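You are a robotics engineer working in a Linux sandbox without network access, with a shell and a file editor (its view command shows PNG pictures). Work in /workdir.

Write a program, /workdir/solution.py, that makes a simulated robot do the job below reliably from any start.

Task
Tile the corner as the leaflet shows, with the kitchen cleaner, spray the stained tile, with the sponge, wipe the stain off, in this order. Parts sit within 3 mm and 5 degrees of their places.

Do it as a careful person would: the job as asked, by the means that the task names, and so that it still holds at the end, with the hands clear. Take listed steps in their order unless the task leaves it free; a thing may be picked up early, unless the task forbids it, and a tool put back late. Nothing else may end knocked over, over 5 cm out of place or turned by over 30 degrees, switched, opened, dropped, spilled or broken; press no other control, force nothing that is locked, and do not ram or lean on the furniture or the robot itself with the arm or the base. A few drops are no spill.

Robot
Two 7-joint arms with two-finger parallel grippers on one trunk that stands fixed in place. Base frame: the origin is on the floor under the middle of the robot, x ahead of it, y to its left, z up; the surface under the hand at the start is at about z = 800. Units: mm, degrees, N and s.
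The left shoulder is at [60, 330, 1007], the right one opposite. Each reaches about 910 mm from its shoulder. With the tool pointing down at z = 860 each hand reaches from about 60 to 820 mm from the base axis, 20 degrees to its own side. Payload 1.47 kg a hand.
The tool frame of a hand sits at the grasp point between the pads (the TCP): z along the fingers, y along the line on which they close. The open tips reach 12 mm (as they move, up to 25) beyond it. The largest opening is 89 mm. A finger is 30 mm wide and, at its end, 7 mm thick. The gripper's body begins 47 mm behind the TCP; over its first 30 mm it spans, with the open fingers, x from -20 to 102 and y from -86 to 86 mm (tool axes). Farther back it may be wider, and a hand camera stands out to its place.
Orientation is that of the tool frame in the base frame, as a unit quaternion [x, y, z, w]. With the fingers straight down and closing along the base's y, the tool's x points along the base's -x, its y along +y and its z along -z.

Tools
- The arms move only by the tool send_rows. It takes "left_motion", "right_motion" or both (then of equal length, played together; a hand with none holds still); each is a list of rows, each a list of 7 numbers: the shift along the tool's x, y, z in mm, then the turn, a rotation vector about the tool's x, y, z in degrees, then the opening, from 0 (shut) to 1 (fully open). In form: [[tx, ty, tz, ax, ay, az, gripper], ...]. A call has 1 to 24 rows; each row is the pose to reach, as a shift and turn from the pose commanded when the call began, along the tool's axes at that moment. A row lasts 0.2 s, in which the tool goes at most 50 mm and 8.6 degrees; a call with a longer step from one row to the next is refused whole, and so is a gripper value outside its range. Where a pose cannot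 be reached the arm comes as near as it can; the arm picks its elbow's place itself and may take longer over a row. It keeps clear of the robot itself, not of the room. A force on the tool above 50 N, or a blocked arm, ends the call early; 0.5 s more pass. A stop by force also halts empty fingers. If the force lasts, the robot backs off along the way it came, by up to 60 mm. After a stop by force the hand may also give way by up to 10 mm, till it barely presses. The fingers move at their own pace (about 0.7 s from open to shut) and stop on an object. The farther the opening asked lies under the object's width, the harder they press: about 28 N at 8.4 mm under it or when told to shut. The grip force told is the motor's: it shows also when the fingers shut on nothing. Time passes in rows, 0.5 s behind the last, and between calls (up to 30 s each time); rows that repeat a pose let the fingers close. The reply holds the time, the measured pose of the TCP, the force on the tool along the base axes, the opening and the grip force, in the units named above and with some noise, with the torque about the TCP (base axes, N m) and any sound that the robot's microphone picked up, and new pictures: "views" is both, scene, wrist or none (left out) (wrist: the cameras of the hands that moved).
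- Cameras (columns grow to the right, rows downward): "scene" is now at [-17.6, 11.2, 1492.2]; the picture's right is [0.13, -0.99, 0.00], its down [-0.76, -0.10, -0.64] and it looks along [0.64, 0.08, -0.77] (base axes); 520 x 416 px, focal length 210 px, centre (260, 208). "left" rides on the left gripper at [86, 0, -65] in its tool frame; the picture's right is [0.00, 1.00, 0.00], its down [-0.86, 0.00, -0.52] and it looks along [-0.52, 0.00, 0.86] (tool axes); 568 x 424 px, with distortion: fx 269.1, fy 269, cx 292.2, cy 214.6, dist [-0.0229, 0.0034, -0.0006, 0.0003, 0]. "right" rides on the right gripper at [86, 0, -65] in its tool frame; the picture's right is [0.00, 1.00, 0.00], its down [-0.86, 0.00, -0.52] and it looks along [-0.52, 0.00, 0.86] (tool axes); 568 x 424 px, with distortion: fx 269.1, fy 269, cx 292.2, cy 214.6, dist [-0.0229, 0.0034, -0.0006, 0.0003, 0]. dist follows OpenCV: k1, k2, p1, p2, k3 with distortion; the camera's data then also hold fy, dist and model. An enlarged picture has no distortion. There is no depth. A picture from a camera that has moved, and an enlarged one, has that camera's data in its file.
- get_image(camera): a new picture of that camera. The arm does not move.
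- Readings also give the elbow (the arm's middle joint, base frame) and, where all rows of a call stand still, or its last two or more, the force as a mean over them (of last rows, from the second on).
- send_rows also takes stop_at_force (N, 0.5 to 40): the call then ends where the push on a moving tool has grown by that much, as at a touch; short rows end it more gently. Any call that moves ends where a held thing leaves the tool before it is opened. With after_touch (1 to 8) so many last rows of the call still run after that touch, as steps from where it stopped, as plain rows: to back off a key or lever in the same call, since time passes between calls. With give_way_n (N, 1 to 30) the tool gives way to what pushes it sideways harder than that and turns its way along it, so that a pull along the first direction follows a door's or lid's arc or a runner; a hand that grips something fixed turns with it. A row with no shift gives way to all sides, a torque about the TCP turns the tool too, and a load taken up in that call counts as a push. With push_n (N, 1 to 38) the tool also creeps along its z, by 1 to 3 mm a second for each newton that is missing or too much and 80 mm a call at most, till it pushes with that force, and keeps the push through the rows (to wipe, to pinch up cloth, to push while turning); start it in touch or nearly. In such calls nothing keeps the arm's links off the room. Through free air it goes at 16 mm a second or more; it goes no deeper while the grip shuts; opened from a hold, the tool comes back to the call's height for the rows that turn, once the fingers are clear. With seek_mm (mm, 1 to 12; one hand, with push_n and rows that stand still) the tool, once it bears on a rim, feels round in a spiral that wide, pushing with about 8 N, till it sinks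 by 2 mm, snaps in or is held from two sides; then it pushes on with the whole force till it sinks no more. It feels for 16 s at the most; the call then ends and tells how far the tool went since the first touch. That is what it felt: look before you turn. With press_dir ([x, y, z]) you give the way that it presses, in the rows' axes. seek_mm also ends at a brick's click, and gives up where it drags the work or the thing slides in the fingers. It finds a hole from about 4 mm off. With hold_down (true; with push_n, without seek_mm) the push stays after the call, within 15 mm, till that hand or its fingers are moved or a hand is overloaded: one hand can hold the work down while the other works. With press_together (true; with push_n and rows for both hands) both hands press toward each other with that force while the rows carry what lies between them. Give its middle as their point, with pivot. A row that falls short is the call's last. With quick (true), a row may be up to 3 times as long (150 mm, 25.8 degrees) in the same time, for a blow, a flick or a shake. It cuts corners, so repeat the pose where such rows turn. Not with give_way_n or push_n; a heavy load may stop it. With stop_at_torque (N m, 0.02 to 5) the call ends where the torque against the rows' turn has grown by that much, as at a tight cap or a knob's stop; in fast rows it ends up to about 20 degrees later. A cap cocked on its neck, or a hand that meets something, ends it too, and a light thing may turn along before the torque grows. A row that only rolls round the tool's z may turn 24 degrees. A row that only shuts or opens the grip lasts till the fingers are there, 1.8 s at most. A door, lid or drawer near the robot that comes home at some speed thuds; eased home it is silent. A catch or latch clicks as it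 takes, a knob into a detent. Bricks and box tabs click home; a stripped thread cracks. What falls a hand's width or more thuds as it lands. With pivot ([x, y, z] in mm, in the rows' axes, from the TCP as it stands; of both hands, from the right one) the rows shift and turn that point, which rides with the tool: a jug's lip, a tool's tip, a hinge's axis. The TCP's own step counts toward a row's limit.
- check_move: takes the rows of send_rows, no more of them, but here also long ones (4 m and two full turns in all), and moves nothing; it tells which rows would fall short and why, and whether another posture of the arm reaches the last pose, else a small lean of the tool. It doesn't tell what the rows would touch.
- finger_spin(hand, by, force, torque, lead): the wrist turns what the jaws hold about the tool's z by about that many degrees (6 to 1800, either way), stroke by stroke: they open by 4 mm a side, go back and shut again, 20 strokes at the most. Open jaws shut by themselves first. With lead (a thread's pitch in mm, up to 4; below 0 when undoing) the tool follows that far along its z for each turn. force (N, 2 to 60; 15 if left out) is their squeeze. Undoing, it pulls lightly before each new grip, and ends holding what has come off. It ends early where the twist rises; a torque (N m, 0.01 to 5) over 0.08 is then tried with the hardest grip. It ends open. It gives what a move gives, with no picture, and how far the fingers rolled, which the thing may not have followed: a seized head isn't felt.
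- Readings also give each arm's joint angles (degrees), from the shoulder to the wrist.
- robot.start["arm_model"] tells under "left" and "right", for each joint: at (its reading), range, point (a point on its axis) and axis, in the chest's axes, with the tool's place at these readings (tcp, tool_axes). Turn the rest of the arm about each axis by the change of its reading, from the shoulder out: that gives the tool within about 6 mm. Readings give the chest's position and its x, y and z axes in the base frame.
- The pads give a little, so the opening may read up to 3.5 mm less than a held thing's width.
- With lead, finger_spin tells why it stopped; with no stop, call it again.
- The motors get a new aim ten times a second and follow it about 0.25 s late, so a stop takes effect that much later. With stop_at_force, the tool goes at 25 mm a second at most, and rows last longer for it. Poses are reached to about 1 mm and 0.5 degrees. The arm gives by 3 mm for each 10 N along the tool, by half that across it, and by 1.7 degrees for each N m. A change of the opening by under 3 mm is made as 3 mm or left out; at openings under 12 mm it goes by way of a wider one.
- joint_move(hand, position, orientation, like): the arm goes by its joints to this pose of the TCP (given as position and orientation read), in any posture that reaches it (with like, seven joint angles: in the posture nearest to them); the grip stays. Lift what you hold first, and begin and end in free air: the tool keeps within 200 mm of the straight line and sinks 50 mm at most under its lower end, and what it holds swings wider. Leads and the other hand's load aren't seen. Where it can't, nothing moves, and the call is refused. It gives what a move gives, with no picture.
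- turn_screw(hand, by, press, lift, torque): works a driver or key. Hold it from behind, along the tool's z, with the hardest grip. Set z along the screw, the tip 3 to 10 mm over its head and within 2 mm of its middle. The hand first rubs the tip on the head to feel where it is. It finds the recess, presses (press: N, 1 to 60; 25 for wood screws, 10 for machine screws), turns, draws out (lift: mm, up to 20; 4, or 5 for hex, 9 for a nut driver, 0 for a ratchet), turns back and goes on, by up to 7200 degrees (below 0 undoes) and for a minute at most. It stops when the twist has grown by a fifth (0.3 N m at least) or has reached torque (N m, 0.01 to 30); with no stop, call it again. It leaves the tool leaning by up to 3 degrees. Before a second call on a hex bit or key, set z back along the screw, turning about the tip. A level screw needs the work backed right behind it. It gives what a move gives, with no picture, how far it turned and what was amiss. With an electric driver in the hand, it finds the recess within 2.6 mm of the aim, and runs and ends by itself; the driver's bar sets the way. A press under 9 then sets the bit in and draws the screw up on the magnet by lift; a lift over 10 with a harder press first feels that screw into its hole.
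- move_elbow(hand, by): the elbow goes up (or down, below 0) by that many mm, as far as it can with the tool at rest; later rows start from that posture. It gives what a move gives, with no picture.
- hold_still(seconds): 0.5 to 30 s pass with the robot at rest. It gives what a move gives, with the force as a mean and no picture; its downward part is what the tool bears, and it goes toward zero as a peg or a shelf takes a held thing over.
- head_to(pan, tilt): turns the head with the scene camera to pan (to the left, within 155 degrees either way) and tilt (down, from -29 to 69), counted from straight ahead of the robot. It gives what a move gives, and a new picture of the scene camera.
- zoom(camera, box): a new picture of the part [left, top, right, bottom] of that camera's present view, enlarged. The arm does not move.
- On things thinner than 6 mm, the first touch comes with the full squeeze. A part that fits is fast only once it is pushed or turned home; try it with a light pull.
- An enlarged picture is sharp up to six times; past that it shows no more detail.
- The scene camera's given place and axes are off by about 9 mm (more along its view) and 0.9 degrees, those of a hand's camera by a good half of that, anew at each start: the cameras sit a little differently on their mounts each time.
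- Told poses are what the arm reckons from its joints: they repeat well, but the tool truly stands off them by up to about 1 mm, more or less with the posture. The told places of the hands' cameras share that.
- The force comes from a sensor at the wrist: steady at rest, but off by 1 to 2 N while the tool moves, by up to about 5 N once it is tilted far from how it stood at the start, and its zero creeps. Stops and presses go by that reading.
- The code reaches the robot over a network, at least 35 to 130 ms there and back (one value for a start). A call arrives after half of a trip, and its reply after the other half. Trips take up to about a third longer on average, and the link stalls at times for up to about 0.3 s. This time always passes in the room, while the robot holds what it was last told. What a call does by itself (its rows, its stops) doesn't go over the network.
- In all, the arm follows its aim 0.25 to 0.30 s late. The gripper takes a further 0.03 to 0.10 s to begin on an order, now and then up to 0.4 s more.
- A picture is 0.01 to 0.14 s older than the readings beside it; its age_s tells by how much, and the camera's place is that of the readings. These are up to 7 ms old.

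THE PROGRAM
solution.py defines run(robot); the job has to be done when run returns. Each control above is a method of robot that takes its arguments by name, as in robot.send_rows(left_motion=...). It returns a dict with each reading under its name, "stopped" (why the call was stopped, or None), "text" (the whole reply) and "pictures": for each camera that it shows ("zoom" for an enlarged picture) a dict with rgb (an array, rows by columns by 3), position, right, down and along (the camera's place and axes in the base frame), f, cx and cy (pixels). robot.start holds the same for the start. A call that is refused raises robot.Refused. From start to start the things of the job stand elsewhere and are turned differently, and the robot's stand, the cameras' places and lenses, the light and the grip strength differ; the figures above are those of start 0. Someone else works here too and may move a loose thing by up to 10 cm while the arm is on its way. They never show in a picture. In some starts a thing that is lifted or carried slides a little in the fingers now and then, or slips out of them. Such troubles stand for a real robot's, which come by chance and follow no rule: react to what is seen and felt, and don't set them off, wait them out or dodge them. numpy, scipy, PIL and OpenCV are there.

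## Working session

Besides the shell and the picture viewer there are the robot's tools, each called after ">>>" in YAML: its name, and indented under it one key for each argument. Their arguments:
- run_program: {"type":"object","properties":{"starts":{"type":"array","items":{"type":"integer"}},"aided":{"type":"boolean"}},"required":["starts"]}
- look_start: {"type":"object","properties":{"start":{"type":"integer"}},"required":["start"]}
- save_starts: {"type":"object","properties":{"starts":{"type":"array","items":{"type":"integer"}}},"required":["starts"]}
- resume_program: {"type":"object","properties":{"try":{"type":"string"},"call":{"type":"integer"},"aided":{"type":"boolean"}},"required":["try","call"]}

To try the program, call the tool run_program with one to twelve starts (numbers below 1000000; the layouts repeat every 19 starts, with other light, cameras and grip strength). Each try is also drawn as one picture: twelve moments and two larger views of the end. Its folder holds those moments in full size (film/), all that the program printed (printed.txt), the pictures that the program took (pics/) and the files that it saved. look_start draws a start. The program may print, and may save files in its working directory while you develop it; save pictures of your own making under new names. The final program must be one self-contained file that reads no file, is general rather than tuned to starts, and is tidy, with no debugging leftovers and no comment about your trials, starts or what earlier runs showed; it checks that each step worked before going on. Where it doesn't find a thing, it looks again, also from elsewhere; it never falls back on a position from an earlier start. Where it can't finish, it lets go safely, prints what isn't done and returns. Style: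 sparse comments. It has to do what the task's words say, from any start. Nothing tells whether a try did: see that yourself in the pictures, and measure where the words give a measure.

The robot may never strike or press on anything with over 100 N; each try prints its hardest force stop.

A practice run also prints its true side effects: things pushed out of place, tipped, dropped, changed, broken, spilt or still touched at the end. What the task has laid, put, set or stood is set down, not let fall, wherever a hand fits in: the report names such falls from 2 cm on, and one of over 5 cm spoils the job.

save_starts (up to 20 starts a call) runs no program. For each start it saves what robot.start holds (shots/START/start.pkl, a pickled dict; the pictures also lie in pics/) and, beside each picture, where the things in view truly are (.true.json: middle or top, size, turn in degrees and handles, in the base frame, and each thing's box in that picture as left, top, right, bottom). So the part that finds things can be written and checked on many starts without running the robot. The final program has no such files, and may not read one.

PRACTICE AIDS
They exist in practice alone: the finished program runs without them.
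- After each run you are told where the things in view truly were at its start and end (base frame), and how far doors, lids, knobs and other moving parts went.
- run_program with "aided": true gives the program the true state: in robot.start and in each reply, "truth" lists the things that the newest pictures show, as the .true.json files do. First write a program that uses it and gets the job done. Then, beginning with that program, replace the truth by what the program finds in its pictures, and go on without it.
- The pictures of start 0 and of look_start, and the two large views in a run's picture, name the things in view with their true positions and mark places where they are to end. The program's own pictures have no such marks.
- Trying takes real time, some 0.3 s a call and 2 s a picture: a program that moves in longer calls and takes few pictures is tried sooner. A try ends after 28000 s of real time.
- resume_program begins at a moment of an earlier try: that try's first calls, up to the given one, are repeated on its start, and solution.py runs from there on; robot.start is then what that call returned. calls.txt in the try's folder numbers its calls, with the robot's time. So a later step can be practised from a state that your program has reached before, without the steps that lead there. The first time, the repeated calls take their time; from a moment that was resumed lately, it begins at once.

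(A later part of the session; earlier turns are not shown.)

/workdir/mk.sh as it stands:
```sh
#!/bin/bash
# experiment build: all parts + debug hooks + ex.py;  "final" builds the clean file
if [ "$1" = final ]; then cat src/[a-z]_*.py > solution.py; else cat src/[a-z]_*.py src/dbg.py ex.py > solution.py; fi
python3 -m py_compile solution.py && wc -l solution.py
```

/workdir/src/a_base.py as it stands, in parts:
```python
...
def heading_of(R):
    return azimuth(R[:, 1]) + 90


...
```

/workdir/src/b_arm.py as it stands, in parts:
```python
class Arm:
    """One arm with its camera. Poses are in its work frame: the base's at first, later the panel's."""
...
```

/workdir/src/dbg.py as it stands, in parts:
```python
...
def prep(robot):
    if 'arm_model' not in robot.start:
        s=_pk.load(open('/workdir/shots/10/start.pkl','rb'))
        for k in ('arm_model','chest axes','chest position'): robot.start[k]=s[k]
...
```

>>> run_program:
  starts: [312,313,314,315,316,317,318,319,320,321,322,323]

```text
start 312: the program ran to its end; ended at 1251 s after 625 calls; force stops 0; side effects: none; picture: runs/115_start312/film.png
truly, at the start (base frame, mm): white floor tile middle [335.0, 285.0, 824.0], turned 0.0 degrees; white floor tile middle [308.0, 155.0, 824.0], turned -90.0 degrees; white floor tile middle [308.0, -139.0, 824.0], turned -90.0 degrees; white floor tile middle [308.0, -286.0, 824.0], turned -90.0 degrees; grey floor tile middle [482.0, 265.0, 824.0], turned 0.0 degrees; grey floor tile middle [482.0, 335.0, 824.0], turned 0.0 degrees; grey floor tile middle [308.0, 8.0, 824.0], turned -90.0 degrees; skirting tile middle [529.0, -286.0, 863.0], turned -90.0 degrees; stained tile middle [385.0, -286.0, 863.0], turned -90.0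 degrees; skirting tile middle [433.0, -286.0, 863.0], turned -90.0 degrees; skirting tile middle [481.0, -286.0, 863.0], turned -90.0 degrees; kitchen cleaner middle [839.0, -420.0, 935.0], turned -74.0 degrees; sponge middle [725.0, -333.0, 816.0]; corner panel middle [456.0, 10.0, 873.0], turned -90.0 degrees; tiling board middle [405.0, -10.0, 816.0], turned -90.0 degrees; tiling leaflet middle [470.0, -625.0, 933.0], turned -110.0 degrees
truly, at the end (base frame, mm): white floor tile middle [450.0, 161.0, 840.0], turned 180.0 degrees; white floor tile middle [450.0, 103.0, 840.0], turned 180.0 degrees; white floor tile middle [450.0, -129.0, 840.0], turned 0.0 degrees; white floor tile middle [450.0, -71.0, 840.0], turned 0.0 degrees; grey floor tile middle [490.0, 17.0, 840.0], turned -90.0 degrees; grey floor tile middle [450.0, 16.0, 840.0], turned -90.0 degrees; grey floor tile middle [412.0, 16.0, 840.0], turned -90.0 degrees; skirting tile middle [450.0, -164.0, 873.0], turned 180.0 degrees; stained tile middle [515.0, 16.0, 873.0], turned -90.0 degrees; skirting tile middle [515.0, 132.0, 873.0], turned -90.0 degrees; skirting tile middle [515.0, -100.0, 873.0], turned -90.0 degrees; kitchen cleaner middle [839.0, -420.0, 935.0], turned -74.0 degrees; sponge middle [722.0, -332.0, 816.0]; tiling leaflet middle [470.0, -625.0, 933.0], turned -110.0 degrees
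truly, parts that move: blue nozzle turns from 0 (shut) to 90 (open) degrees: 0 at the start, 0 to 0 on the way, 0 at the end; left double base unit door turns from 0 (shut) to 108 (open) degrees: 0 at the start, 0 to 0 on the way, 0 at the end; top drawer slides from 0 (shut) to 475 (open) mm: 0 at the start, 0 to 0 on the way, 0 at the end; second drawer slides from 0 (shut) to 475 (open) mm: 0 at the start, 0 to 0 on the way, 0 at the end; blue trigger turns from 0 (shut) to 30 (open) degrees: -0 at the start, -0 to -0 on the way, -0 at the end; kitchen cleaner trigger turns from 0 (shut) to 20 (open) degrees: -0 at the start, -0 to 20 on the way, -0 at the end; soap dispenser pump slides from 0 (shut) to 13 (open) mm: -0 at the start, -0 to -0 on the way, -0 at the end

start 313: the program ran to its end; ended at 1029 s after 508 calls; force stops 0; side effects: none; picture: runs/115_start313/film.png
truly, at the start (base frame, mm): white floor tile middle [335.0, 385.0, 824.0], turned 0.0 degrees; white floor tile middle [308.0, 255.0, 824.0], turned -90.0 degrees; white floor tile middle [308.0, -39.0, 824.0], turned -90.0 degrees; white floor tile middle [308.0, -186.0, 824.0], turned -90.0 degrees; grey floor tile middle [482.0, 365.0, 824.0], turned 0.0 degrees; grey floor tile middle [482.0, 435.0, 824.0], turned 0.0 degrees; grey floor tile middle [308.0, 108.0, 824.0], turned -90.0 degrees; skirting tile middle [529.0, -186.0, 863.0], turned -90.0 degrees; stained tile middle [385.0, -186.0, 863.0], turned -90.0 degrees; skirting tile middle [433.0, -186.0, 863.0], turned -90.0 degrees; skirting tile middle [481.0, -186.0, 863.0], turned -90.0 degrees; kitchen cleaner middle [804.0, -290.0, 935.0], turned 96.0 degrees; sponge middle [675.0, -209.0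, 816.0]; corner panel middle [456.0, 110.0, 873.0], turned -90.0 degrees; tiling board middle [405.0, 90.0, 816.0], turned -90.0 degrees; tiling leaflet middle [469.0, -525.0, 933.0], turned -110.0 degrees
truly, at the end (base frame, mm): white floor tile middle [450.0, 260.0, 840.0], turned 180.0 degrees; white floor tile middle [451.0, 203.0, 840.0], turned 180.0 degrees; white floor tile middle [451.0, -29.0, 840.0], turned 0.0 degrees; white floor tile middle [450.0, 29.0, 840.0], turned 0.0 degrees; grey floor tile middle [490.0, 116.0, 840.0], turned -90.0 degrees; grey floor tile middle [451.0, 116.0, 840.0], turned -90.0 degrees; grey floor tile middle [412.0, 116.0, 840.0], turned -90.0 degrees; skirting tile middle [451.0, -65.0, 873.0], turned 180.0 degrees; stained tile middle [515.0, 115.0, 873.0], turned -90.0 degrees; skirting tile middle [515.0, 232.0, 873.0], turned -90.0 degrees; skirting tile middle [515.0, 0.0, 873.0], turned -90.0 degrees; kitchen cleaner middle [805.0, -291.0, 935.0], turned 97.0 degrees; sponge middle [674.0, -211.0, 816.0]; tiling leaflet middle [469.0, -525.0, 933.0], turned -110.0 degrees
truly, parts that move: left double base unit door turns from 0 (shut) to 108 (open) degrees: 0 at the start, 0 to 0 on the way, 0 at the end; top drawer slides from 0 (shut) to 475 (open) mm: 0 at the start, 0 to 0 on the way, 0 at the end; blue trigger turns from 0 (shut) to 30 (open) degrees: -0 at the start, -0 to -0 on the way, -0 at the end; second drawer slides from 0 (shut) to 475 (open) mm: 0 at the start, 0 to 0 on the way, 0 at the end; kitchen cleaner trigger turns from 0 (shut) to 20 (open) degrees: -0 at the start, -0 to 20 on the way, -0 at the end; soap dispenser pump slides from 0 (shut) to 13 (open) mm: -0 at the start, -0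 to -0 on the way, -0 at the end

start 314: the program ran to its end; ended at 989 s after 497 calls; force stops 0; side effects: none; picture: runs/115_start314/film.png
truly, at the start (base frame, mm): white floor tile middle [285.0, 285.0, 824.0], turned 0.0 degrees; white floor tile middle [258.0, 155.0, 824.0], turned -90.0 degrees; white floor tile middle [258.0, -139.0, 824.0], turned -90.0 degrees; white floor tile middle [258.0, -286.0, 824.0], turned -90.0 degrees; grey floor tile middle [432.0, 265.0, 824.0], turned 0.0 degrees; grey floor tile middle [432.0, 335.0, 824.0], turned 0.0 degrees; grey floor tile middle [258.0, 8.0, 824.0], turned -90.0 degrees; skirting tile middle [479.0, -286.0, 863.0], turned -90.0 degrees; stained tile middle [335.0, -286.0, 863.0], turned -90.0 degrees; skirting tile middle [383.0, -286.0, 863.0], turned -90.0 degrees; skirting tile middle [431.0, -286.0, 863.0], turned -90.0 degrees; kitchen cleaner middle [841.0, -432.0, 935.0], turned 151.0 degrees; sponge middle [655.0, -316.0, 816.0]; corner panel middle [406.0, 10.0, 873.0], turned -90.0 degrees; tiling board middle [355.0, -10.0, 816.0], turned -90.0 degrees; tiling leaflet middle [414.0, -627.0, 933.0], turned -111.0 degrees
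truly, at the end (base frame, mm): white floor tile middle [400.0, 161.0, 840.0], turned -180.0 degrees; white floor tile middle [400.0, 103.0, 840.0], turned 180.0 degrees; white floor tile middle [401.0, -129.0, 840.0], turned 0.0 degrees; white floor tile middle [400.0, -71.0, 840.0], turned 0.0 degrees; grey floor tile middle [439.0, 16.0, 840.0], turned -90.0 degrees; grey floor tile middle [400.0, 16.0, 840.0], turned -90.0 degrees; grey floor tile middle [361.0, 16.0, 840.0], turned -90.0 degrees; skirting tile middle [401.0, -165.0, 873.0], turned 180.0 degrees; stained tile middle [465.0, 16.0, 873.0], turned -90.0 degrees; skirting tile middle [465.0, 132.0, 873.0], turned -90.0 degrees; skirting tile middle [465.0, -100.0, 873.0], turned -90.0 degrees; kitchen cleaner middle [843.0, -432.0, 935.0], turned 150.0 degrees; sponge middle [653.0, -314.0, 816.0]; tiling leaflet middle [414.0, -627.0, 933.0], turned -111.0 degrees
truly, parts that move: blue nozzle turns from 0 (shut) to 90 (open) degrees: 0 at the start, 0 to 0 on the way, 0 at the end; blue trigger turns from 0 (shut) to 30 (open) degrees: -0 at the start, -0 to -0 on the way, -0 at the end; kitchen cleaner trigger turns from 0 (shut) to 20 (open) degrees: -0 at the start, -0 to 20 on the way, -0 at the end; soap dispenser pump slides from 0 (shut) to 13 (open) mm: -0 at the start, -0 to -0 on the way, -0 at the end

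start 315: the program ran to its end; ended at 1062 s after 528 calls; force stops 0; side effects: none; picture: runs/115_start315/film.png
truly, at the start (base frame, mm): white floor tile middle [285.0, 285.0, 824.0], turned 0.0 degrees; white floor tile middle [258.0, 155.0, 824.0], turned -90.0 degrees; white floor tile middle [258.0, -139.0, 824.0], turned -90.0 degrees; white floor tile middle [258.0, -286.0, 824.0], turned -90.0 degrees; grey floor tile middle [432.0, 265.0, 824.0], turned 0.0 degrees; grey floor tile middle [432.0, 335.0, 824.0], turned 0.0 degrees; grey floor tile middle [258.0, 8.0, 824.0], turned -90.0 degrees; skirting tile middle [479.0, -286.0, 863.0], turned -90.0 degrees; stained tile middle [335.0, -286.0, 863.0], turned -90.0 degrees; skirting tile middle [383.0, -286.0, 863.0], turned -90.0 degrees; skirting tile middle [431.0, -286.0, 863.0], turned -90.0 degrees; kitchen cleaner middle [821.0, -425.0, 935.0], turned -46.0 degrees; sponge middle [630.0, -310.0, 816.0]; corner panel middle [406.0, 10.0, 873.0], turned -90.0 degrees; tiling board middle [355.0, -10.0, 816.0], turned -90.0 degrees; blue nozzle middle [728.0, 23.0, 1068.0], turned to 0.0 degrees (shut 0.0, open 90.0)
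truly, at the end (base frame, mm): white floor tile middle [401.0, 161.0, 840.0], turned 180.0 degrees; white floor tile middle [400.0, 103.0, 840.0], turned -180.0 degrees; white floor tile middle [400.0, -129.0, 840.0], turned 0.0 degrees; white floor tile middle [400.0, -71.0, 840.0], turned 0.0 degrees; grey floor tile middle [439.0, 16.0, 840.0], turned -90.0 degrees; grey floor tile middle [401.0, 16.0, 840.0], turned -90.0 degrees; grey floor tile middle [362.0, 16.0, 840.0], turned -90.0 degrees; skirting tile middle [400.0, -165.0, 873.0], turned 180.0 degrees; stained tile middle [465.0, 16.0, 873.0], turned -90.0 degrees; skirting tile middle [465.0, 132.0, 873.0], turned -90.0 degrees; skirting tile middle [465.0, -100.0, 873.0], turned -90.0 degrees; kitchen cleaner middle [820.0, -424.0, 935.0], turned -46.0 degrees; sponge middle [630.0, -309.0, 816.0]; tiling leaflet middle [419.0, -625.0, 933.0], turned -110.0 degrees
truly, parts that move: blue nozzle turns from 0 (shut) to 90 (open) degrees: 0 at the start, 0 to 0 on the way, 0 at the end; blue trigger turns from 0 (shut) to 30 (open) degrees: -0 at the start, -0 to -0 on the way, -0 at the end; left double base unit door turns from 0 (shut) to 108 (open) degrees: 0 at the start, 0 to 0 on the way, 0 at the end; top drawer slides from 0 (shut) to 475 (open) mm: 0 at the start, 0 to 0 on the way, 0 at the end; second drawer slides from 0 (shut) to 475 (open) mm: 0 at the start, 0 to 0 on the way, 0 at the end; kitchen cleaner trigger turns from 0 (shut) to 20 (open) degrees: -0 at the start, -0 to 20 on the way, -0 at the end; soap dispenser pump slides from 0 (shut) to 13 (open) mm: -0 at the start, -0 to -0 on the way, -0 at the end

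start 316: the program ran to its end; ended at 1068 s after 527 calls; force stops 0; side effects: none; picture: runs/115_start316/film.png
truly, at the start (base frame, mm): white floor tile middle [285.0, 285.0, 824.0], turned 0.0 degrees; white floor tile middle [258.0, 155.0, 824.0], turned -90.0 degrees; white floor tile middle [258.0, -139.0, 824.0], turned -90.0 degrees; white floor tile middle [258.0, -286.0, 824.0], turned -90.0 degrees; grey floor tile middle [432.0, 265.0, 824.0], turned 0.0 degrees; grey floor tile middle [432.0, 335.0, 824.0], turned 0.0 degrees; grey floor tile middle [258.0, 8.0, 824.0], turned -90.0 degrees; skirting tile middle [479.0, -286.0, 863.0], turned -90.0 degrees; stained tile middle [335.0, -286.0, 863.0], turned -90.0 degrees; skirting tile middle [383.0, -286.0, 863.0], turned -90.0 degrees; skirting tile middle [431.0, -286.0, 863.0], turned -90.0 degrees; kitchen cleaner middle [778.0, -427.0, 935.0], turned -76.0 degrees; sponge middle [617.0, -307.0, 816.0]; blue nozzle middle [728.0, 23.0, 1068.0], turned to 0.0 degrees (shut 0.0, open 90.0); blue trigger middle [728.0, 24.0, 1032.0], turned to -0.0 degrees (shut 0.0, open 30.0); spray head middle [721.0, -28.0, 945.0], turned -97.0 degrees
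truly, at the end (base frame, mm): white floor tile middle [400.0, 161.0, 840.0], turned 180.0 degrees; white floor tile middle [400.0, 103.0, 840.0], turned 180.0 degrees; white floor tile middle [400.0, -129.0, 840.0], turned 0.0 degrees; white floor tile middle [400.0, -71.0, 840.0], turned 0.0 degrees; grey floor tile middle [439.0, 16.0, 840.0], turned -90.0 degrees; grey floor tile middle [400.0, 16.0, 840.0], turned -90.0 degrees; grey floor tile middle [362.0, 16.0, 840.0], turned -90.0 degrees; skirting tile middle [400.0, -165.0, 873.0], turned 180.0 degrees; stained tile middle [465.0, 16.0, 873.0], turned -90.0 degrees; skirting tile middle [465.0, 132.0, 873.0], turned -90.0 degrees; skirting tile middle [465.0, -100.0, 873.0], turned -90.0 degrees; kitchen cleaner middle [780.0, -424.0, 935.0], turned -76.0 degrees; sponge middle [616.0, -308.0, 816.0]; tiling leaflet middle [419.0, -625.0, 933.0], turned -110.0 degrees
truly, parts that move: blue nozzle turns from 0 (shut) to 90 (open) degrees: 0 at the start, 0 to 0 on the way, 0 at the end; blue trigger turns from 0 (shut) to 30 (open) degrees: -0 at the start, -0 to -0 on the way, -0 at the end; left double base unit door turns from 0 (shut) to 108 (open) degrees: 0 at the start, 0 to 0 on the way, 0 at the end; kitchen cleaner trigger turns from 0 (shut) to 20 (open) degrees: -0 at the start, -0 to 20 on the way, -0 at the end; soap dispenser pump slides from 0 (shut) to 13 (open) mm: -0 at the start, -0 to -0 on the way, -0 at the end

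start 317: the program ran to its end; ended at 1087 s after 559 calls; force stops 0; side effects: none; picture: runs/115_start317/film.png
truly, at the start (base frame, mm): white floor tile middle [285.0, 235.0, 824.0], turned 0.0 degrees; white floor tile middle [258.0, 105.0, 824.0], turned -90.0 degrees; white floor tile middle [258.0, -189.0, 824.0], turned -90.0 degrees; white floor tile middle [258.0, -336.0, 824.0], turned -90.0 degrees; grey floor tile middle [432.0, 215.0, 824.0], turned 0.0 degrees; grey floor tile middle [432.0, 285.0, 824.0], turned 0.0 degrees; grey floor tile middle [258.0, -42.0, 824.0], turned -90.0 degrees; skirting tile middle [479.0, -336.0, 863.0], turned -90.0 degrees; stained tile middle [335.0, -336.0, 863.0], turned -90.0 degrees; skirting tile middle [383.0, -336.0, 863.0], turned -90.0 degrees; skirting tile middle [431.0, -336.0, 863.0], turned -90.0 degrees; kitchen cleaner middle [768.0, -386.0, 935.0], turned -79.0 degrees; sponge middle [623.0, -355.0, 816.0]; corner panel middle [406.0, -40.0, 873.0], turned -90.0 degrees; tiling board middle [355.0, -60.0, 816.0], turned -90.0 degrees; blue nozzle middle [728.0, -27.0, 1068.0], turned to 0.0 degrees (shut 0.0, open 90.0)
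truly, at the end (base frame, mm): white floor tile middle [401.0, 111.0, 840.0], turned 180.0 degrees; white floor tile middle [401.0, 53.0, 840.0], turned 180.0 degrees; white floor tile middle [400.0, -179.0, 840.0], turned 0.0 degrees; white floor tile middle [400.0, -121.0, 840.0], turned 0.0 degrees; grey floor tile middle [440.0, -33.0, 840.0], turned -90.0 degrees; grey floor tile middle [401.0, -34.0, 840.0], turned -90.0 degrees; grey floor tile middle [362.0, -34.0, 840.0], turned -90.0 degrees; skirting tile middle [400.0, -215.0, 873.0], turned 180.0 degrees; stained tile middle [465.0, -34.0, 873.0], turned -90.0 degrees; skirting tile middle [465.0, 82.0, 873.0], turned -90.0 degrees; skirting tile middle [465.0, -150.0, 873.0], turned -90.0 degrees; kitchen cleaner middle [768.0, -388.0, 935.0], turned -78.0 degrees; sponge middle [624.0, -356.0, 816.0]; tiling leaflet middle [419.0, -675.0, 933.0], turned -110.0 degrees
truly, parts that move: blue nozzle turns from 0 (shut) to 90 (open) degrees: 0 at the start, 0 to 0 on the way, 0 at the end; blue trigger turns from 0 (shut) to 30 (open) degrees: -0 at the start, -0 to -0 on the way, -0 at the end; kitchen cleaner trigger turns from 0 (shut) to 20 (open) degrees: -0 at the start, -0 to 20 on the way, -0 at the end; top drawer slides from 0 (shut) to 475 (open) mm: 0 at the start, 0 to 0 on the way, 0 at the end; second drawer slides from 0 (shut) to 475 (open) mm: 0 at the start, 0 to 0 on the way, 0 at the end; soap dispenser pump slides from 0 (shut) to 13 (open) mm: -0 at the start, -0 to -0 on the way, -0 at the end

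start 318: the program ran to its end; ended at 1158 s after 583 calls; force stops 0; side effects: none; picture: runs/115_start318/film.png
truly, at the start (base frame, mm): white floor tile middle [285.0, 385.0, 824.0], turned 0.0 degrees; white floor tile middle [258.0, 255.0, 824.0], turned -90.0 degrees; white floor tile middle [258.0, -39.0, 824.0], turned -90.0 degrees; white floor tile middle [258.0, -186.0, 824.0], turned -90.0 degrees; grey floor tile middle [432.0, 365.0, 824.0], turned 0.0 degrees; grey floor tile middle [432.0, 435.0, 824.0], turned 0.0 degrees; grey floor tile middle [258.0, 108.0, 824.0], turned -90.0 degrees; skirting tile middle [479.0, -186.0, 863.0], turned -90.0 degrees; stained tile middle [335.0, -186.0, 863.0], turned -90.0 degrees; skirting tile middle [383.0, -186.0, 863.0], turned -90.0 degrees; skirting tile middle [431.0, -186.0, 863.0], turned -90.0 degrees; kitchen cleaner middle [819.0, -346.0, 935.0], turned 4.0 degrees; sponge middle [728.0, -227.0, 816.0]; corner panel middle [406.0, 110.0, 873.0], turned -90.0 degrees; blue nozzle middle [728.0, 123.0, 1068.0], turned to 0.0 degrees (shut 0.0, open 90.0); tiling board middle [355.0, 90.0, 816.0], turned -90.0 degrees
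truly, at the end (base frame, mm): white floor tile middle [400.0, 261.0, 840.0], turned 180.0 degrees; white floor tile middle [400.0, 204.0, 840.0], turned 180.0 degrees; white floor tile middle [400.0, -29.0, 840.0], turned 0.0 degrees; white floor tile middle [400.0, 29.0, 840.0], turned 0.0 degrees; grey floor tile middle [439.0, 117.0, 840.0], turned -90.0 degrees; grey floor tile middle [400.0, 116.0, 840.0], turned -90.0 degrees; grey floor tile middle [361.0, 116.0, 840.0], turned -90.0 degrees; skirting tile middle [401.0, -64.0, 873.0], turned 180.0 degrees; stained tile middle [465.0, 116.0, 873.0], turned -90.0 degrees; skirting tile middle [465.0, 232.0, 873.0], turned -90.0 degrees; skirting tile middle [465.0, 0.0, 873.0], turned -90.0 degrees; kitchen cleaner middle [821.0, -348.0, 935.0], turned 3.0 degrees; sponge middle [726.0, -228.0, 816.0]; tiling leaflet middle [420.0, -525.0, 933.0], turned -110.0 degrees
truly, parts that move: blue nozzle turns from 0 (shut) to 90 (open) degrees: 0 at the start, 0 to 0 on the way, 0 at the end; blue trigger turns from 0 (shut) to 30 (open) degrees: -0 at the start, -0 to -0 on the way, -0 at the end; kitchen cleaner trigger turns from 0 (shut) to 20 (open) degrees: -0 at the start, -0 to 20 on the way, -0 at the end; soap dispenser pump slides from 0 (shut) to 13 (open) mm: -0 at the start, -0 to -0 on the way, -0 at the end

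start 319: the program ran to its end; ended at 1103 s after 546 calls; force stops 0; side effects: none; picture: runs/115_start319/film.png
truly, at the start (base frame, mm): white floor tile middle [285.0, 335.0, 824.0], turned 0.0 degrees; white floor tile middle [258.0, 205.0, 824.0], turned -90.0 degrees; white floor tile middle [258.0, -89.0, 824.0], turned -90.0 degrees; white floor tile middle [258.0, -236.0, 824.0], turned -90.0 degrees; grey floor tile middle [432.0, 315.0, 824.0], turned 0.0 degrees; grey floor tile middle [432.0, 385.0, 824.0], turned 0.0 degrees; grey floor tile middle [258.0, 58.0, 824.0], turned -90.0 degrees; skirting tile middle [479.0, -236.0, 863.0], turned -90.0 degrees; stained tile middle [335.0, -236.0, 863.0], turned -90.0 degrees; skirting tile middle [383.0, -236.0, 863.0], turned -90.0 degrees; skirting tile middle [431.0, -236.0, 863.0], turned -90.0 degrees; kitchen cleaner middle [785.0, -398.0, 935.0], turned 14.0 degrees; sponge middle [657.0, -269.0, 816.0]; corner panel middle [406.0, 60.0, 873.0], turned -90.0 degrees; kitchen cleaner trigger middle [749.0, -407.0, 1025.0], turned to -0.0 degrees (shut 0.0, open 20.0); tiling board middle [355.0, 40.0, 816.0], turned -90.0 degrees
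truly, at the end (base frame, mm): white floor tile middle [401.0, 211.0, 840.0], turned 180.0 degrees; white floor tile middle [400.0, 153.0, 840.0], turned 180.0 degrees; white floor tile middle [400.0, -80.0, 840.0], turned 0.0 degrees; white floor tile middle [400.0, -21.0, 840.0], turned 0.0 degrees; grey floor tile middle [440.0, 66.0, 840.0], turned -90.0 degrees; grey floor tile middle [401.0, 66.0, 840.0], turned -90.0 degrees; grey floor tile middle [362.0, 66.0, 840.0], turned -90.0 degrees; skirting tile middle [401.0, -115.0, 873.0], turned 180.0 degrees; stained tile middle [465.0, 66.0, 873.0], turned -90.0 degrees; skirting tile middle [465.0, 182.0, 873.0], turned -90.0 degrees; skirting tile middle [465.0, -50.0, 873.0], turned -90.0 degrees; kitchen cleaner middle [785.0, -398.0, 935.0], turned 14.0 degrees; sponge middle [652.0, -271.0, 816.0]; tiling leaflet middle [419.0, -575.0, 933.0], turned -110.0 degrees
truly, parts that move: kitchen cleaner trigger turns from 0 (shut) to 20 (open) degrees: -0 at the start, -0 to 20 on the way, -0 at the end; blue nozzle turns from 0 (shut) to 90 (open) degrees: 0 at the start, 0 to 0 on the way, 0 at the end; left double base unit door turns from 0 (shut) to 108 (open) degrees: 0 at the start, 0 to 0 on the way, 0 at the end; blue trigger turns from 0 (shut) to 30 (open) degrees: -0 at the start, -0 to -0 on the way, -0 at the end; soap dispenser pump slides from 0 (shut) to 13 (open) mm: -0 at the start, -0 to -0 on the way, -0 at the end

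start 320: the program ran to its end; ended at 1013 s after 498 calls; force stops 0; side effects: none; picture: runs/115_start320/film.png
truly, at the start (base frame, mm): white floor tile middle [385.0, 385.0, 824.0], turned 0.0 degrees; white floor tile middle [358.0, 255.0, 824.0], turned -90.0 degrees; white floor tile middle [358.0, -39.0, 824.0], turned -90.0 degrees; white floor tile middle [358.0, -186.0, 824.0], turned -90.0 degrees; grey floor tile middle [532.0, 365.0, 824.0], turned 0.0 degrees; grey floor tile middle [532.0, 435.0, 824.0], turned 0.0 degrees; grey floor tile middle [358.0, 108.0, 824.0], turned -90.0 degrees; skirting tile middle [579.0, -186.0, 863.0], turned -90.0 degrees; stained tile middle [435.0, -186.0, 863.0], turned -90.0 degrees; skirting tile middle [483.0, -186.0, 863.0], turned -90.0 degrees; skirting tile middle [531.0, -186.0, 863.0], turned -90.0 degrees; kitchen cleaner middle [858.0, -205.0, 935.0], turned 120.0 degrees; sponge middle [687.0, -197.0, 816.0]; corner panel middle [506.0, 110.0, 873.0], turned -90.0 degrees; tiling board middle [455.0, 90.0, 816.0], turned -90.0 degrees
truly, at the end (base frame, mm): white floor tile middle [501.0, 261.0, 840.0], turned -180.0 degrees; white floor tile middle [500.0, 203.0, 840.0], turned 180.0 degrees; white floor tile middle [500.0, -29.0, 840.0], turned 0.0 degrees; white floor tile middle [500.0, 29.0, 840.0], turned 0.0 degrees; grey floor tile middle [540.0, 116.0, 840.0], turned -90.0 degrees; grey floor tile middle [501.0, 116.0, 840.0], turned -90.0 degrees; grey floor tile middle [462.0, 116.0, 840.0], turned -90.0 degrees; skirting tile middle [500.0, -65.0, 873.0], turned 180.0 degrees; stained tile middle [565.0, 116.0, 873.0], turned -90.0 degrees;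 skirting tile middle [565.0, 232.0, 873.0], turned -90.0 degrees; skirting tile middle [565.0, 0.0, 873.0], turned -90.0 degrees; kitchen cleaner middle [859.0, -201.0, 935.0], turned 120.0 degrees; sponge middle [688.0, -195.0, 816.0]; tiling leaflet middle [519.0, -526.0, 933.0], turned -110.0 degrees
truly, parts that move: left double base unit door turns from 0 (shut) to 108 (open) degrees: 0 at the start, 0 to 0 on the way, 0 at the end; top drawer slides from 0 (shut) to 475 (open) mm: 0 at the start, 0 to 0 on the way, 0 at the end; blue trigger turns from 0 (shut) to 30 (open) degrees: -0 at the start, -0 to -0 on the way, -0 at the end; second drawer slides from 0 (shut) to 475 (open) mm: 0 at the start, 0 to 0 on the way, 0 at the end; kitchen cleaner trigger turns from 0 (shut) to 20 (open) degrees: -0 at the start, -0 to 20 on the way, -0 at the end; soap dispenser pump slides from 0 (shut) to 13 (open) mm: -0 at the start, -0 to -0 on the way, -0 at the end

start 321: the program ran to its end; ended at 982 s after 495 calls; force stops 0; side effects: none; picture: runs/115_start321/film.png
truly, at the start (base frame, mm): white floor tile middle [335.0, 235.0, 824.0], turned 0.0 degrees; white floor tile middle [308.0, 105.0, 824.0], turned -90.0 degrees; white floor tile middle [308.0, -189.0, 824.0], turned -90.0 degrees; white floor tile middle [308.0, -336.0, 824.0], turned -90.0 degrees; grey floor tile middle [482.0, 215.0, 824.0], turned 0.0 degrees; grey floor tile middle [482.0, 285.0, 824.0], turned 0.0 degrees; grey floor tile middle [308.0, -42.0, 824.0], turned -90.0 degrees; skirting tile middle [529.0, -336.0, 863.0], turned -90.0 degrees; stained tile middle [385.0, -336.0, 863.0], turned -90.0 degrees; skirting tile middle [433.0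, -336.0, 863.0], turned -90.0 degrees; skirting tile middle [481.0, -336.0, 863.0], turned -90.0 degrees; kitchen cleaner middle [801.0, -349.0, 935.0], turned 86.0 degrees; sponge middle [620.0, -346.0, 816.0]; corner panel middle [456.0, -40.0, 873.0], turned -90.0 degrees; tiling board middle [405.0, -60.0, 816.0], turned -90.0 degrees; tiling leaflet middle [469.0, -675.0, 933.0], turned -110.0 degrees
truly, at the end (base frame, mm): white floor tile middle [450.0, 110.0, 840.0], turned -180.0 degrees; white floor tile middle [451.0, 52.0, 840.0], turned -180.0 degrees; white floor tile middle [450.0, -179.0, 840.0], turned 0.0 degrees; white floor tile middle [450.0, -121.0, 840.0], turned 0.0 degrees; grey floor tile middle [490.0, -34.0, 840.0], turned -90.0 degrees; grey floor tile middle [451.0, -34.0, 840.0], turned -90.0 degrees; grey floor tile middle [412.0, -35.0, 840.0], turned -90.0 degrees; skirting tile middle [451.0, -215.0, 873.0], turned 180.0 degrees; stained tile middle [515.0, -34.0, 873.0], turned -90.0 degrees; skirting tile middle [515.0, 82.0, 873.0], turned -90.0 degrees; skirting tile middle [515.0, -150.0, 873.0], turned -90.0 degrees; kitchen cleaner middle [800.0, -349.0, 935.0], turned 86.0 degrees; sponge middle [619.0, -345.0, 816.0]; tiling leaflet middle [469.0, -675.0, 933.0], turned -110.0 degrees
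truly, parts that move: blue nozzle turns from 0 (shut) to 90 (open) degrees: 0 at the start, 0 to 0 on the way, 0 at the end; left double base unit door turns from 0 (shut) to 108 (open) degrees: 0 at the start, 0 to 0 on the way, 0 at the end; second drawer slides from 0 (shut) to 475 (open) mm: 0 at the start, 0 to 0 on the way, 0 at the end; blue trigger turns from 0 (shut) to 30 (open) degrees: -0 at the start, -0 to -0 on the way, -0 at the end; soap dispenser pump slides from 0 (shut) to 13 (open) mm: -0 at the start, -0 to -0 on the way, -0 at the end; kitchen cleaner trigger turns from 0 (shut) to 20 (open) degrees: -0 at the start, -0 to 20 on the way, -0 at the end

start 322: the program ran to its end; ended at 1310 s after 639 calls; force stops 0; side effects: none; picture: runs/115_start322/film.png
truly, at the start (base frame, mm): white floor tile middle [335.0, 235.0, 824.0], turned 0.0 degrees; white floor tile middle [308.0, 105.0, 824.0], turned -90.0 degrees; white floor tile middle [308.0, -189.0, 824.0], turned -90.0 degrees; white floor tile middle [308.0, -336.0, 824.0], turned -90.0 degrees; grey floor tile middle [482.0, 215.0, 824.0], turned 0.0 degrees; grey floor tile middle [482.0, 285.0, 824.0], turned 0.0 degrees; grey floor tile middle [308.0, -42.0, 824.0], turned -90.0 degrees; skirting tile middle [529.0, -336.0, 863.0], turned -90.0 degrees; stained tile middle [385.0, -336.0, 863.0], turned -90.0 degrees; skirting tile middle [433.0, -336.0, 863.0], turned -90.0 degrees; skirting tile middle [481.0, -336.0, 863.0], turned -90.0 degrees; kitchen cleaner middle [819.0, -416.0, 935.0], turned -82.0 degrees; sponge middle [664.0, -371.0, 816.0]; corner panel middle [456.0, -40.0, 873.0], turned -90.0 degrees; tiling board middle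 [405.0, -60.0, 816.0], turned -90.0 degrees; spray head middle [771.0, -78.0, 945.0], turned -97.0 degrees
truly, at the end (base frame, mm): white floor tile middle [451.0, 111.0, 840.0], turned -180.0 degrees; white floor tile middle [451.0, 53.0, 840.0], turned -180.0 degrees; white floor tile middle [451.0, -178.0, 840.0], turned 0.0 degrees; white floor tile middle [450.0, -121.0, 840.0], turned 0.0 degrees; grey floor tile middle [490.0, -34.0, 840.0], turned -90.0 degrees; grey floor tile middle [451.0, -34.0, 840.0], turned -90.0 degrees; grey floor tile middle [412.0, -34.0, 840.0], turned -90.0 degrees; skirting tile middle [450.0, -215.0, 873.0], turned 180.0 degrees; stained tile middle [515.0, -34.0, 873.0], turned -90.0 degrees; skirting tile middle [515.0, 82.0, 873.0], turned -90.0 degrees; skirting tile middle [515.0, -150.0, 873.0], turned -90.0 degrees; kitchen cleaner middle [820.0, -418.0, 935.0], turned -83.0 degrees; sponge middle [664.0, -372.0, 816.0]; tiling leaflet middle [469.0, -675.0, 933.0], turned -110.0 degrees
truly, parts that move: blue trigger turns from 0 (shut) to 30 (open) degrees: -0 at the start, -0 to -0 on the way, -0 at the end; left double base unit door turns from 0 (shut) to 108 (open) degrees: 0 at the start, 0 to 0 on the way, 0 at the end; top drawer slides from 0 (shut) to 475 (open) mm: 0 at the start, 0 to 0 on the way, 0 at the end; second drawer slides from 0 (shut) to 475 (open) mm: 0 at the start, 0 to 0 on the way, 0 at the end; soap dispenser pump slides from 0 (shut) to 13 (open) mm: -0 at the start, -0 to -0 on the way, -0 at the end; kitchen cleaner trigger turns from 0 (shut) to 20 (open) degrees: -0 at the start, -0 to 20 on the way, -0 at the end

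start 323: the program ran to its end; ended at 1086 s after 564 calls; force stops 0; side effects: none; picture: runs/115_start323/film.png
truly, at the start (base frame, mm): white floor tile middle [285.0, 435.0, 824.0], turned 0.0 degrees; white floor tile middle [258.0, 305.0, 824.0], turned -90.0 degrees; white floor tile middle [258.0, 11.0, 824.0], turned -90.0 degrees; white floor tile middle [258.0, -136.0, 824.0], turned -90.0 degrees; grey floor tile middle [432.0, 415.0, 824.0], turned 0.0 degrees; grey floor tile middle [432.0, 485.0, 824.0], turned 0.0 degrees; grey floor tile middle [258.0, 158.0, 824.0], turned -90.0 degrees; skirting tile middle [479.0, -136.0, 863.0], turned -90.0 degrees; stained tile middle [335.0, -136.0, 863.0], turned -90.0 degrees; skirting tile middle [383.0, -136.0, 863.0], turned -90.0 degrees; skirting tile middle [431.0, -136.0, 863.0], turned -90.0 degrees; kitchen cleaner middle [779.0, -245.0, 935.0], turned -78.0 degrees; sponge middle [586.0, -158.0, 816.0]; corner panel middle [406.0, 160.0, 873.0], turned -90.0 degrees; tiling board middle [355.0, 140.0, 816.0], turned -90.0 degrees; spray head middle [721.0, 122.0, 945.0], turned -97.0 degrees
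truly, at the end (base frame, mm): white floor tile middle [400.0, 311.0, 840.0], turned -180.0 degrees; white floor tile middle [401.0, 253.0, 840.0], turned -180.0 degrees; white floor tile middle [400.0, 21.0, 840.0], turned 0.0 degrees; white floor tile middle [400.0, 79.0, 840.0], turned 0.0 degrees; grey floor tile middle [439.0, 166.0, 840.0], turned -90.0 degrees; grey floor tile middle [401.0, 166.0, 840.0], turned -90.0 degrees; grey floor tile middle [362.0, 166.0, 840.0], turned -90.0 degrees; skirting tile middle [400.0, -15.0, 873.0], turned 180.0 degrees; stained tile middle [465.0, 166.0, 873.0], turned -90.0 degrees; skirting tile middle [465.0, 282.0, 873.0], turned -90.0 degrees; skirting tile middle [465.0, 50.0, 873.0], turned -90.0 degrees; kitchen cleaner middle [383.0, 109.0, 900.0], turned -76.0 degrees; sponge middle [586.0, -158.0, 816.0]; tiling leaflet middle [420.0, -475.0, 933.0], turned -110.0 degrees; kitchen cleaner trigger middle [449.0, 168.0, 940.0], turned to -0.0 degrees (shut 0.0, open 20.0)
truly, parts that move: blue nozzle turns from 0 (shut) to 90 (open) degrees: 0 at the start, 0 to 0 on the way, 0 at the end; blue trigger turns from 0 (shut) to 30 (open) degrees: -0 at the start, -0 to -0 on the way, -0 at the end; kitchen cleaner trigger turns from 0 (shut) to 20 (open) degrees: -0 at the start, -0 to 20 on the way, -0 at the end; soap dispenser pump slides from 0 (shut) to 13 (open) mm: -0 at the start, -0 to -0 on the way, -0 at the end
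Not done: spraying and wiping the stain (the kitchen cleaner was not found standing).
```

View /workdir/runs/115_start323/film.png

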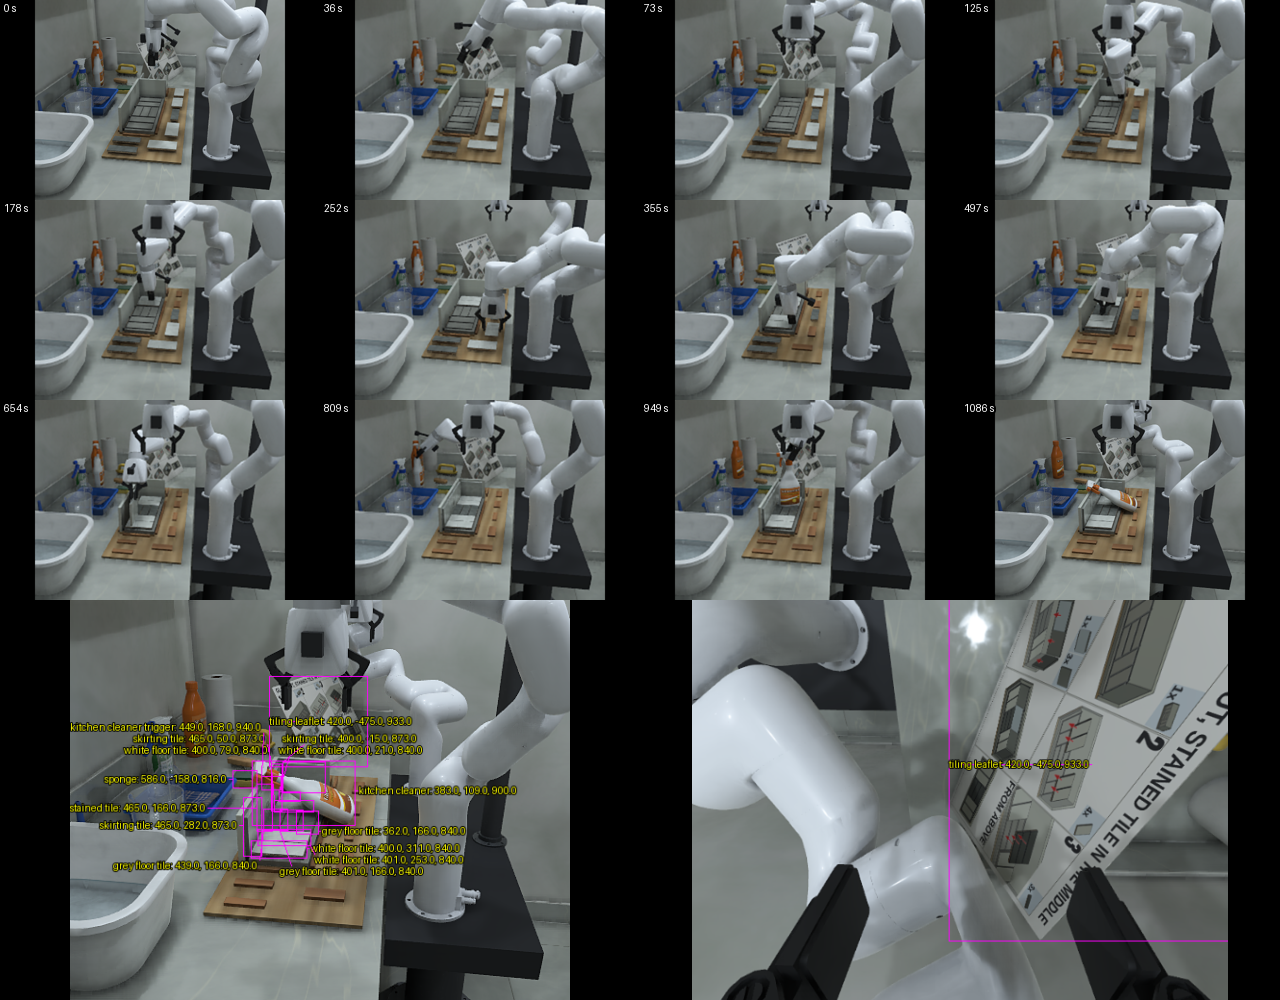

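```bash
cd /workdir; ls runs/115_start323 runs/115_start323/film; ls runs/115_start323/pics | tail -50 | grep png | tr '\n' ' '; sed -n 425,564p runs/115_start323/calls.txt | awk '{printf "%s %s %s; ", $1,$2,substr($4,1,5)}'
```

```text
runs/115_start323:
calls.txt
film
film.png
pics
printed.txt
solution.py

runs/115_start323/film:
00_0s.png
01_36s.png
02_73s.png
03_125s.png
04_178s.png
05_252s.png
06_355s.png
07_497s.png
08_654s.png
09_809s.png
10_949s.png
11_1086s.png
560_right.png 571_right.png 573_right.png 575_right.png 578_right.png 580_right.png 582_right.png 584_right.png 586_right.png 589_right.png 591_right.png 593_right.png 595_right.png 597_right.png 599_right.png 601_right.png 603_right.png 607_right.png 609_right.png 611_right.png 613_right.png 615_right.png 617_right.png 619_right.png 621_right.png 425 816.3 send_; 426 819.7 send_; 427 820.9 send_; 428 825.6 send_; 429 826.7 send_; 430 827.5 send_; 431 828.3 send_; 432 830.3 send_; 433 831.7 send_; 434 833.9 send_; 435 833.9 get_i; 436 835.7 send_; 437 835.8 get_i; 438 841.9 joint; 439 843.0 send_; 440 846.8 send_; 441 848.0 send_; 442 849.0 send_; 443 853.4 send_; 444 857.2 send_; 445 858.4 send_; 446 860.4 send_; 447 861.2 send_; 448 863.2 send_; 449 864.3 send_; 450 866.5 send_; 451 866.6 get_i; 452 868.6 send_; 453 868.6 get_i; 454 873.5 joint; 455 875.9 send_; 456 879.7 send_; 457 881.4 send_; 458 882.6 send_; 459 887.3 send_; 460 891.5 send_; 461 891.6 get_i; 462 893.0 send_; 463 897.4 send_; 464 898.9 send_; 465 900.4 send_; 466 901.9 send_; 467 903.8 send_; 468 905.5 send_; 469 906.7 send_; 470 908.2 send_; 471 909.2 send_; 472 910.8 send_; 473 913.8 send_; 474 915.8 send_; 475 917.3 hold_; 476 918.1 send_; 477 922.5 send_; 478 923.4 send_; 479 928.0 send_; 480 929.6 send_; 481 930.4 send_; 482 931.2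 send_; 483 933.2 send_; 484 935.7 send_; 485 938.7 send_; 486 938.8 get_i; 487 940.9 send_; 488 941.0 get_i; 489 944.7 joint; 490 945.7 send_; 491 949.3 send_; 492 950.5 send_; 493 951.5 send_; 494 955.9 send_; 495 960.6 send_; 496 961.8 send_; 497 962.6 send_; 498 963.4 send_; 499 965.4 send_; 500 966.4 send_; 501 968.4 send_; 502 968.5 get_i; 503 970.3 send_; 504 970.3 get_i; 505 974.3 joint; 506 975.8 send_; 507 979.6 send_; 508 980.6 send_; 509 981.6 send_; 510 983.0 send_; 511 984.2 send_; 512 986.4 send_; 513 987.8 send_; 514 990.0 send_; 515 990.0 get_i; 516 991.8 send_; 517 991.9 get_i; 518 998.0 send_; 519 998.0 get_i; 520 1000.0 send_; 521 1000.1 get_i; 522 1004.8 send_; 523 1004.9 get_i; 524 1006.9 send_; 525 1006.9 get_i; 526 1013.0 send_; 527 1013.0 get_i; 528 1015.0 send_; 529 1015.1 get_i; 530 1021.6 send_; 531 1024.0 send_; 532 1024.0 get_i; 533 1026.0 send_; 534 1026.1 get_i; 535 1031.5 send_; 536 1031.5 get_i; 537 1033.7 send_; 538 1033.7 get_i; 539 1038.4 send_; 540 1038.5 get_i; 541 1040.5 send_; 542 1040.5 get_i; 543 1046.0 send_; 544 1046.0 get_i; 545 1047.8 send_; 546 1047.9 get_i; 547 1054.6 send_; 548 1057.0 send_; 549 1057.1 get_i; 550 1059.0 send_; 551 1059.1 get_i; 552 1063.7 send_; 553 1063.8 get_i; 554 1065.9 send_; 555 1066.0 get_i; 556 1070.5 send_; 557 1070.6 get_i; 558 1072.6 send_; 559 1072.7 get_i; 560 1078.3 send_; 561 1078.4 get_i; 562 1080.2 send_; 563 1080.2 get_i; 564 1086.4 send_; 
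```

```bash
cd /workdir; ls runs/115_start323/pics | grep png | tail -32 | tr '\n' ' '; cat mont.py; sed -n 1,63p src/dbg.py
```

```text
490_right.png 505_right.png 507_right.png 515_left.png 541_right.png 543_right.png 558_right.png 560_right.png 571_right.png 573_right.png 575_right.png 578_right.png 580_right.png 582_right.png 584_right.png 586_right.png 589_right.png 591_right.png 593_right.png 595_right.png 597_right.png 599_right.png 601_right.png 603_right.png 607_right.png 609_right.png 611_right.png 613_right.png 615_right.png 617_right.png 619_right.png 621_right.png import sys,cv2,numpy as np,glob
# usage: mont.py out cols scale flip files...
out,cols,sc,flip=sys.argv[1],int(sys.argv[2]),float(sys.argv[3]),int(sys.argv[4])
ims=[]
for f in sys.argv[5:]:
    im=cv2.imread(f)
    if flip and 'scene' not in f and 'film' not in f: im=im[::-1,::-1].copy()
    g=min(2.0,max(1,200/np.percentile(im,97)))
    im=np.clip(im*g,0,255).astype('uint8')
    c=np.zeros((430,570,3),'uint8'); s=min(570/im.shape[1],430/im.shape[0],1)
    if s<1: im=cv2.resize(im,None,fx=s,fy=s,interpolation=cv2.INTER_AREA)
    c[:im.shape[0],:im.shape[1]]=im[:430,:570]
    c=cv2.resize(c,None,fx=sc,fy=sc,interpolation=cv2.INTER_CUBIC if sc>1 else cv2.INTER_AREA)
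    cv2.putText(c,f.split('/')[-1][:-4],(4,14),0,0.5,(0,255,255),1)
    ims.append(c)
while len(ims)%cols: ims.append(ims[0]*0)
cv2.imwrite(out,np.vstack([np.hstack(ims[i:i+cols]) for i in range(0,len(ims),cols)]))
import pickle as _pk, time as _tm
np.set_printoptions(precision=1,suppress=True,linewidth=190)
LOG=[]; TRUTH=[[]]
_out=open('dbg.txt','w'); _print=print
def print(*a,**k): _print(*a,**k,file=_out,flush=True)
def _look(self):
    rep=self.robot.get_image(camera=self.side); TRUTH[0]=rep.get('truth') or []
    LOG.append(dict(side=self.side,pic=rep['pictures'][self.side],p=self.p,R=self.R,width=self.width,origin=self.origin,axes=self.axes,mount=self.mount,neutral=self.neutral,truth=rep.get('truth'),tag=TAG[-1],clock=self.reply['clock']))
    return View(self,rep['pictures'][self.side])
Arm.look=_look
TAG=['']
def _fmt(r):
    if isinstance(r,(tuple,list)): return '('+' '.join(_fmt(x) for x in r)+')'
    if isinstance(r,np.ndarray): return str(r) if r.ndim==1 else 'R'
    if isinstance(r,(float,np.floating)): return f'{r:.2f}'
    return str(r) if isinstance(r,(int,bool,str,np.bool_,type(None))) else type(r).__name__
def _trace(name,owner=None,show=None):
    f=getattr(owner,name) if owner else globals().get(name)
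    if f is None: return
    def g(*a,**k):
        TAG.append(name)
        try: r=f(*a,**k)
        except Exception as e:
            A=a[0]; print(' '*len(TAG)+name,'RAISED',repr(e),*([A.p,'q',np.round(A.reply[A.side+'_joint angles']).astype(int).tolist(),A.reply['clock']] if isinstance(A,Arm) else [])); raise
        finally: TAG.pop()
        print(' '*len(TAG)+name,show(r,*a,**k) if show else _fmt(r)); return r
    setattr(owner,name,g) if owner else globals().__setitem__(name,g)
def tr(A,name,near):
    ts=[t for t in A.robot.get_image(camera=A.side).get('truth') or [] if name in t['name']]
    if ts:
        t=min(ts,key=lambda t:np.linalg.norm(A.local(t['centre'])-near)); return f"TRUE {A.local(t['centre'])-near} {t.get('yaw')} {t.get('tilt')} {t.get('foot_top_z')}"
def qs(A): return 'q'+str(np.round(A.reply[A.side+'_joint angles']).astype(int).tolist()).replace(' ','')+f" t{A.reply['clock']}"
_feel=Arm.feel
def _f(self,way,expected,*a,**k):
    s=self.aim; TAG.append('feel')
    try: r=_feel(self,way,expected,*a,**k)
    finally: TAG.pop()
    if TAG[-1]!='probe': print(' '*len(TAG)+f' feel {bool(r)} {(self.p-s)@way-expected:.1f}',end='')
    return r
Arm.feel=_f
_trace('probe',Arm,lambda r,A,p,*a,**k:f'{_fmt(r)} for {p}')
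_trace('register',None,lambda r,A,*a:f'{r} {A.side} {A.origin} {azimuth(A.axes[:,0]):.2f} {A.mount} {qs(A)}')
_trace('spot_panel'); _trace('loose_tiles'); _trace('pick_tile',None,lambda r,A,*a:f'{A.p} w {A.width} {qs(A)}')
_trace('lay_tile',None,lambda r,A,*a:qs(A)); _trace('seat_tile'); _trace('tile_floor',None,lambda r,A,*a:f'{r.middle} ======')
for _n in 'spot_standing stain spot_sponge spot_cleaner seat_skirting sight_skirting'.split(): _trace(_n)
_trace('pick_skirting',None,lambda r,A,*a:f'{_fmt(r)} w {A.width} {qs(A)}'); _trace('stand_skirting',None,lambda r,A,s,*a:f'{s.foot} {qs(A)}')
_touch=Arm.touch
def _to(self,goal,*a,**k):
    r=_touch(self,goal,*a,**k)
    if TAG[-1] in ('stand_skirting','pick_tile','pick_skirting','rack_tile','shove_fallen') and (r or TAG[-1] in ('stand_skirting','rack_tile','shove_fallen')): print(' '*len(TAG)+f' touch {bool(r)} {self.p-goal} F{self.force}')
    return r
Arm.touch=_to
def prep(robot):
    if 'arm_model' not in robot.start:
        s=_pk.load(open('/workdir/shots/10/start.pkl','rb'))
        for k in ('arm_model','chest axes','chest position'): robot.start[k]=s[k]
VERB=[0]
_follow=Arm.follow
def _fo(self,way,*a,**k):
    r=_follow(self,way,*a,**k)
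    if VERB[0]: print('      .',r,self.p,'F',self.force,'w',self.width,'M',self.reply[self.side+'_moment'])
    return r
Arm.follow=_fo
```

```bash
cd /workdir; P=runs/115_start323/pics; python3 mont.py v/a.png 3 0.7 0 $P/558_right.png $P/560_right.png runs/115_start323/film/10_949s.png $P/571_right.png $P/573_right.png runs/115_start323/film/11_1086s.png
cat > ex.py <<'E'
def run(robot):
  prep(robot); A=Arm(robot,'right')
  def show(tag):
    r=robot.get_image(camera='scene'); ts=[t for t in r.get('truth') or [] if t['name']=='kitchen cleaner']
    _print(tag,A.p,A.width,f'{heading_of(A.R):.0f}',ts, robot.start['text'][:600] if tag=='start' else '')
  show('start')
  robot.get_image(camera='right')
E
./mk.sh
```

```text
1910 solution.py
```

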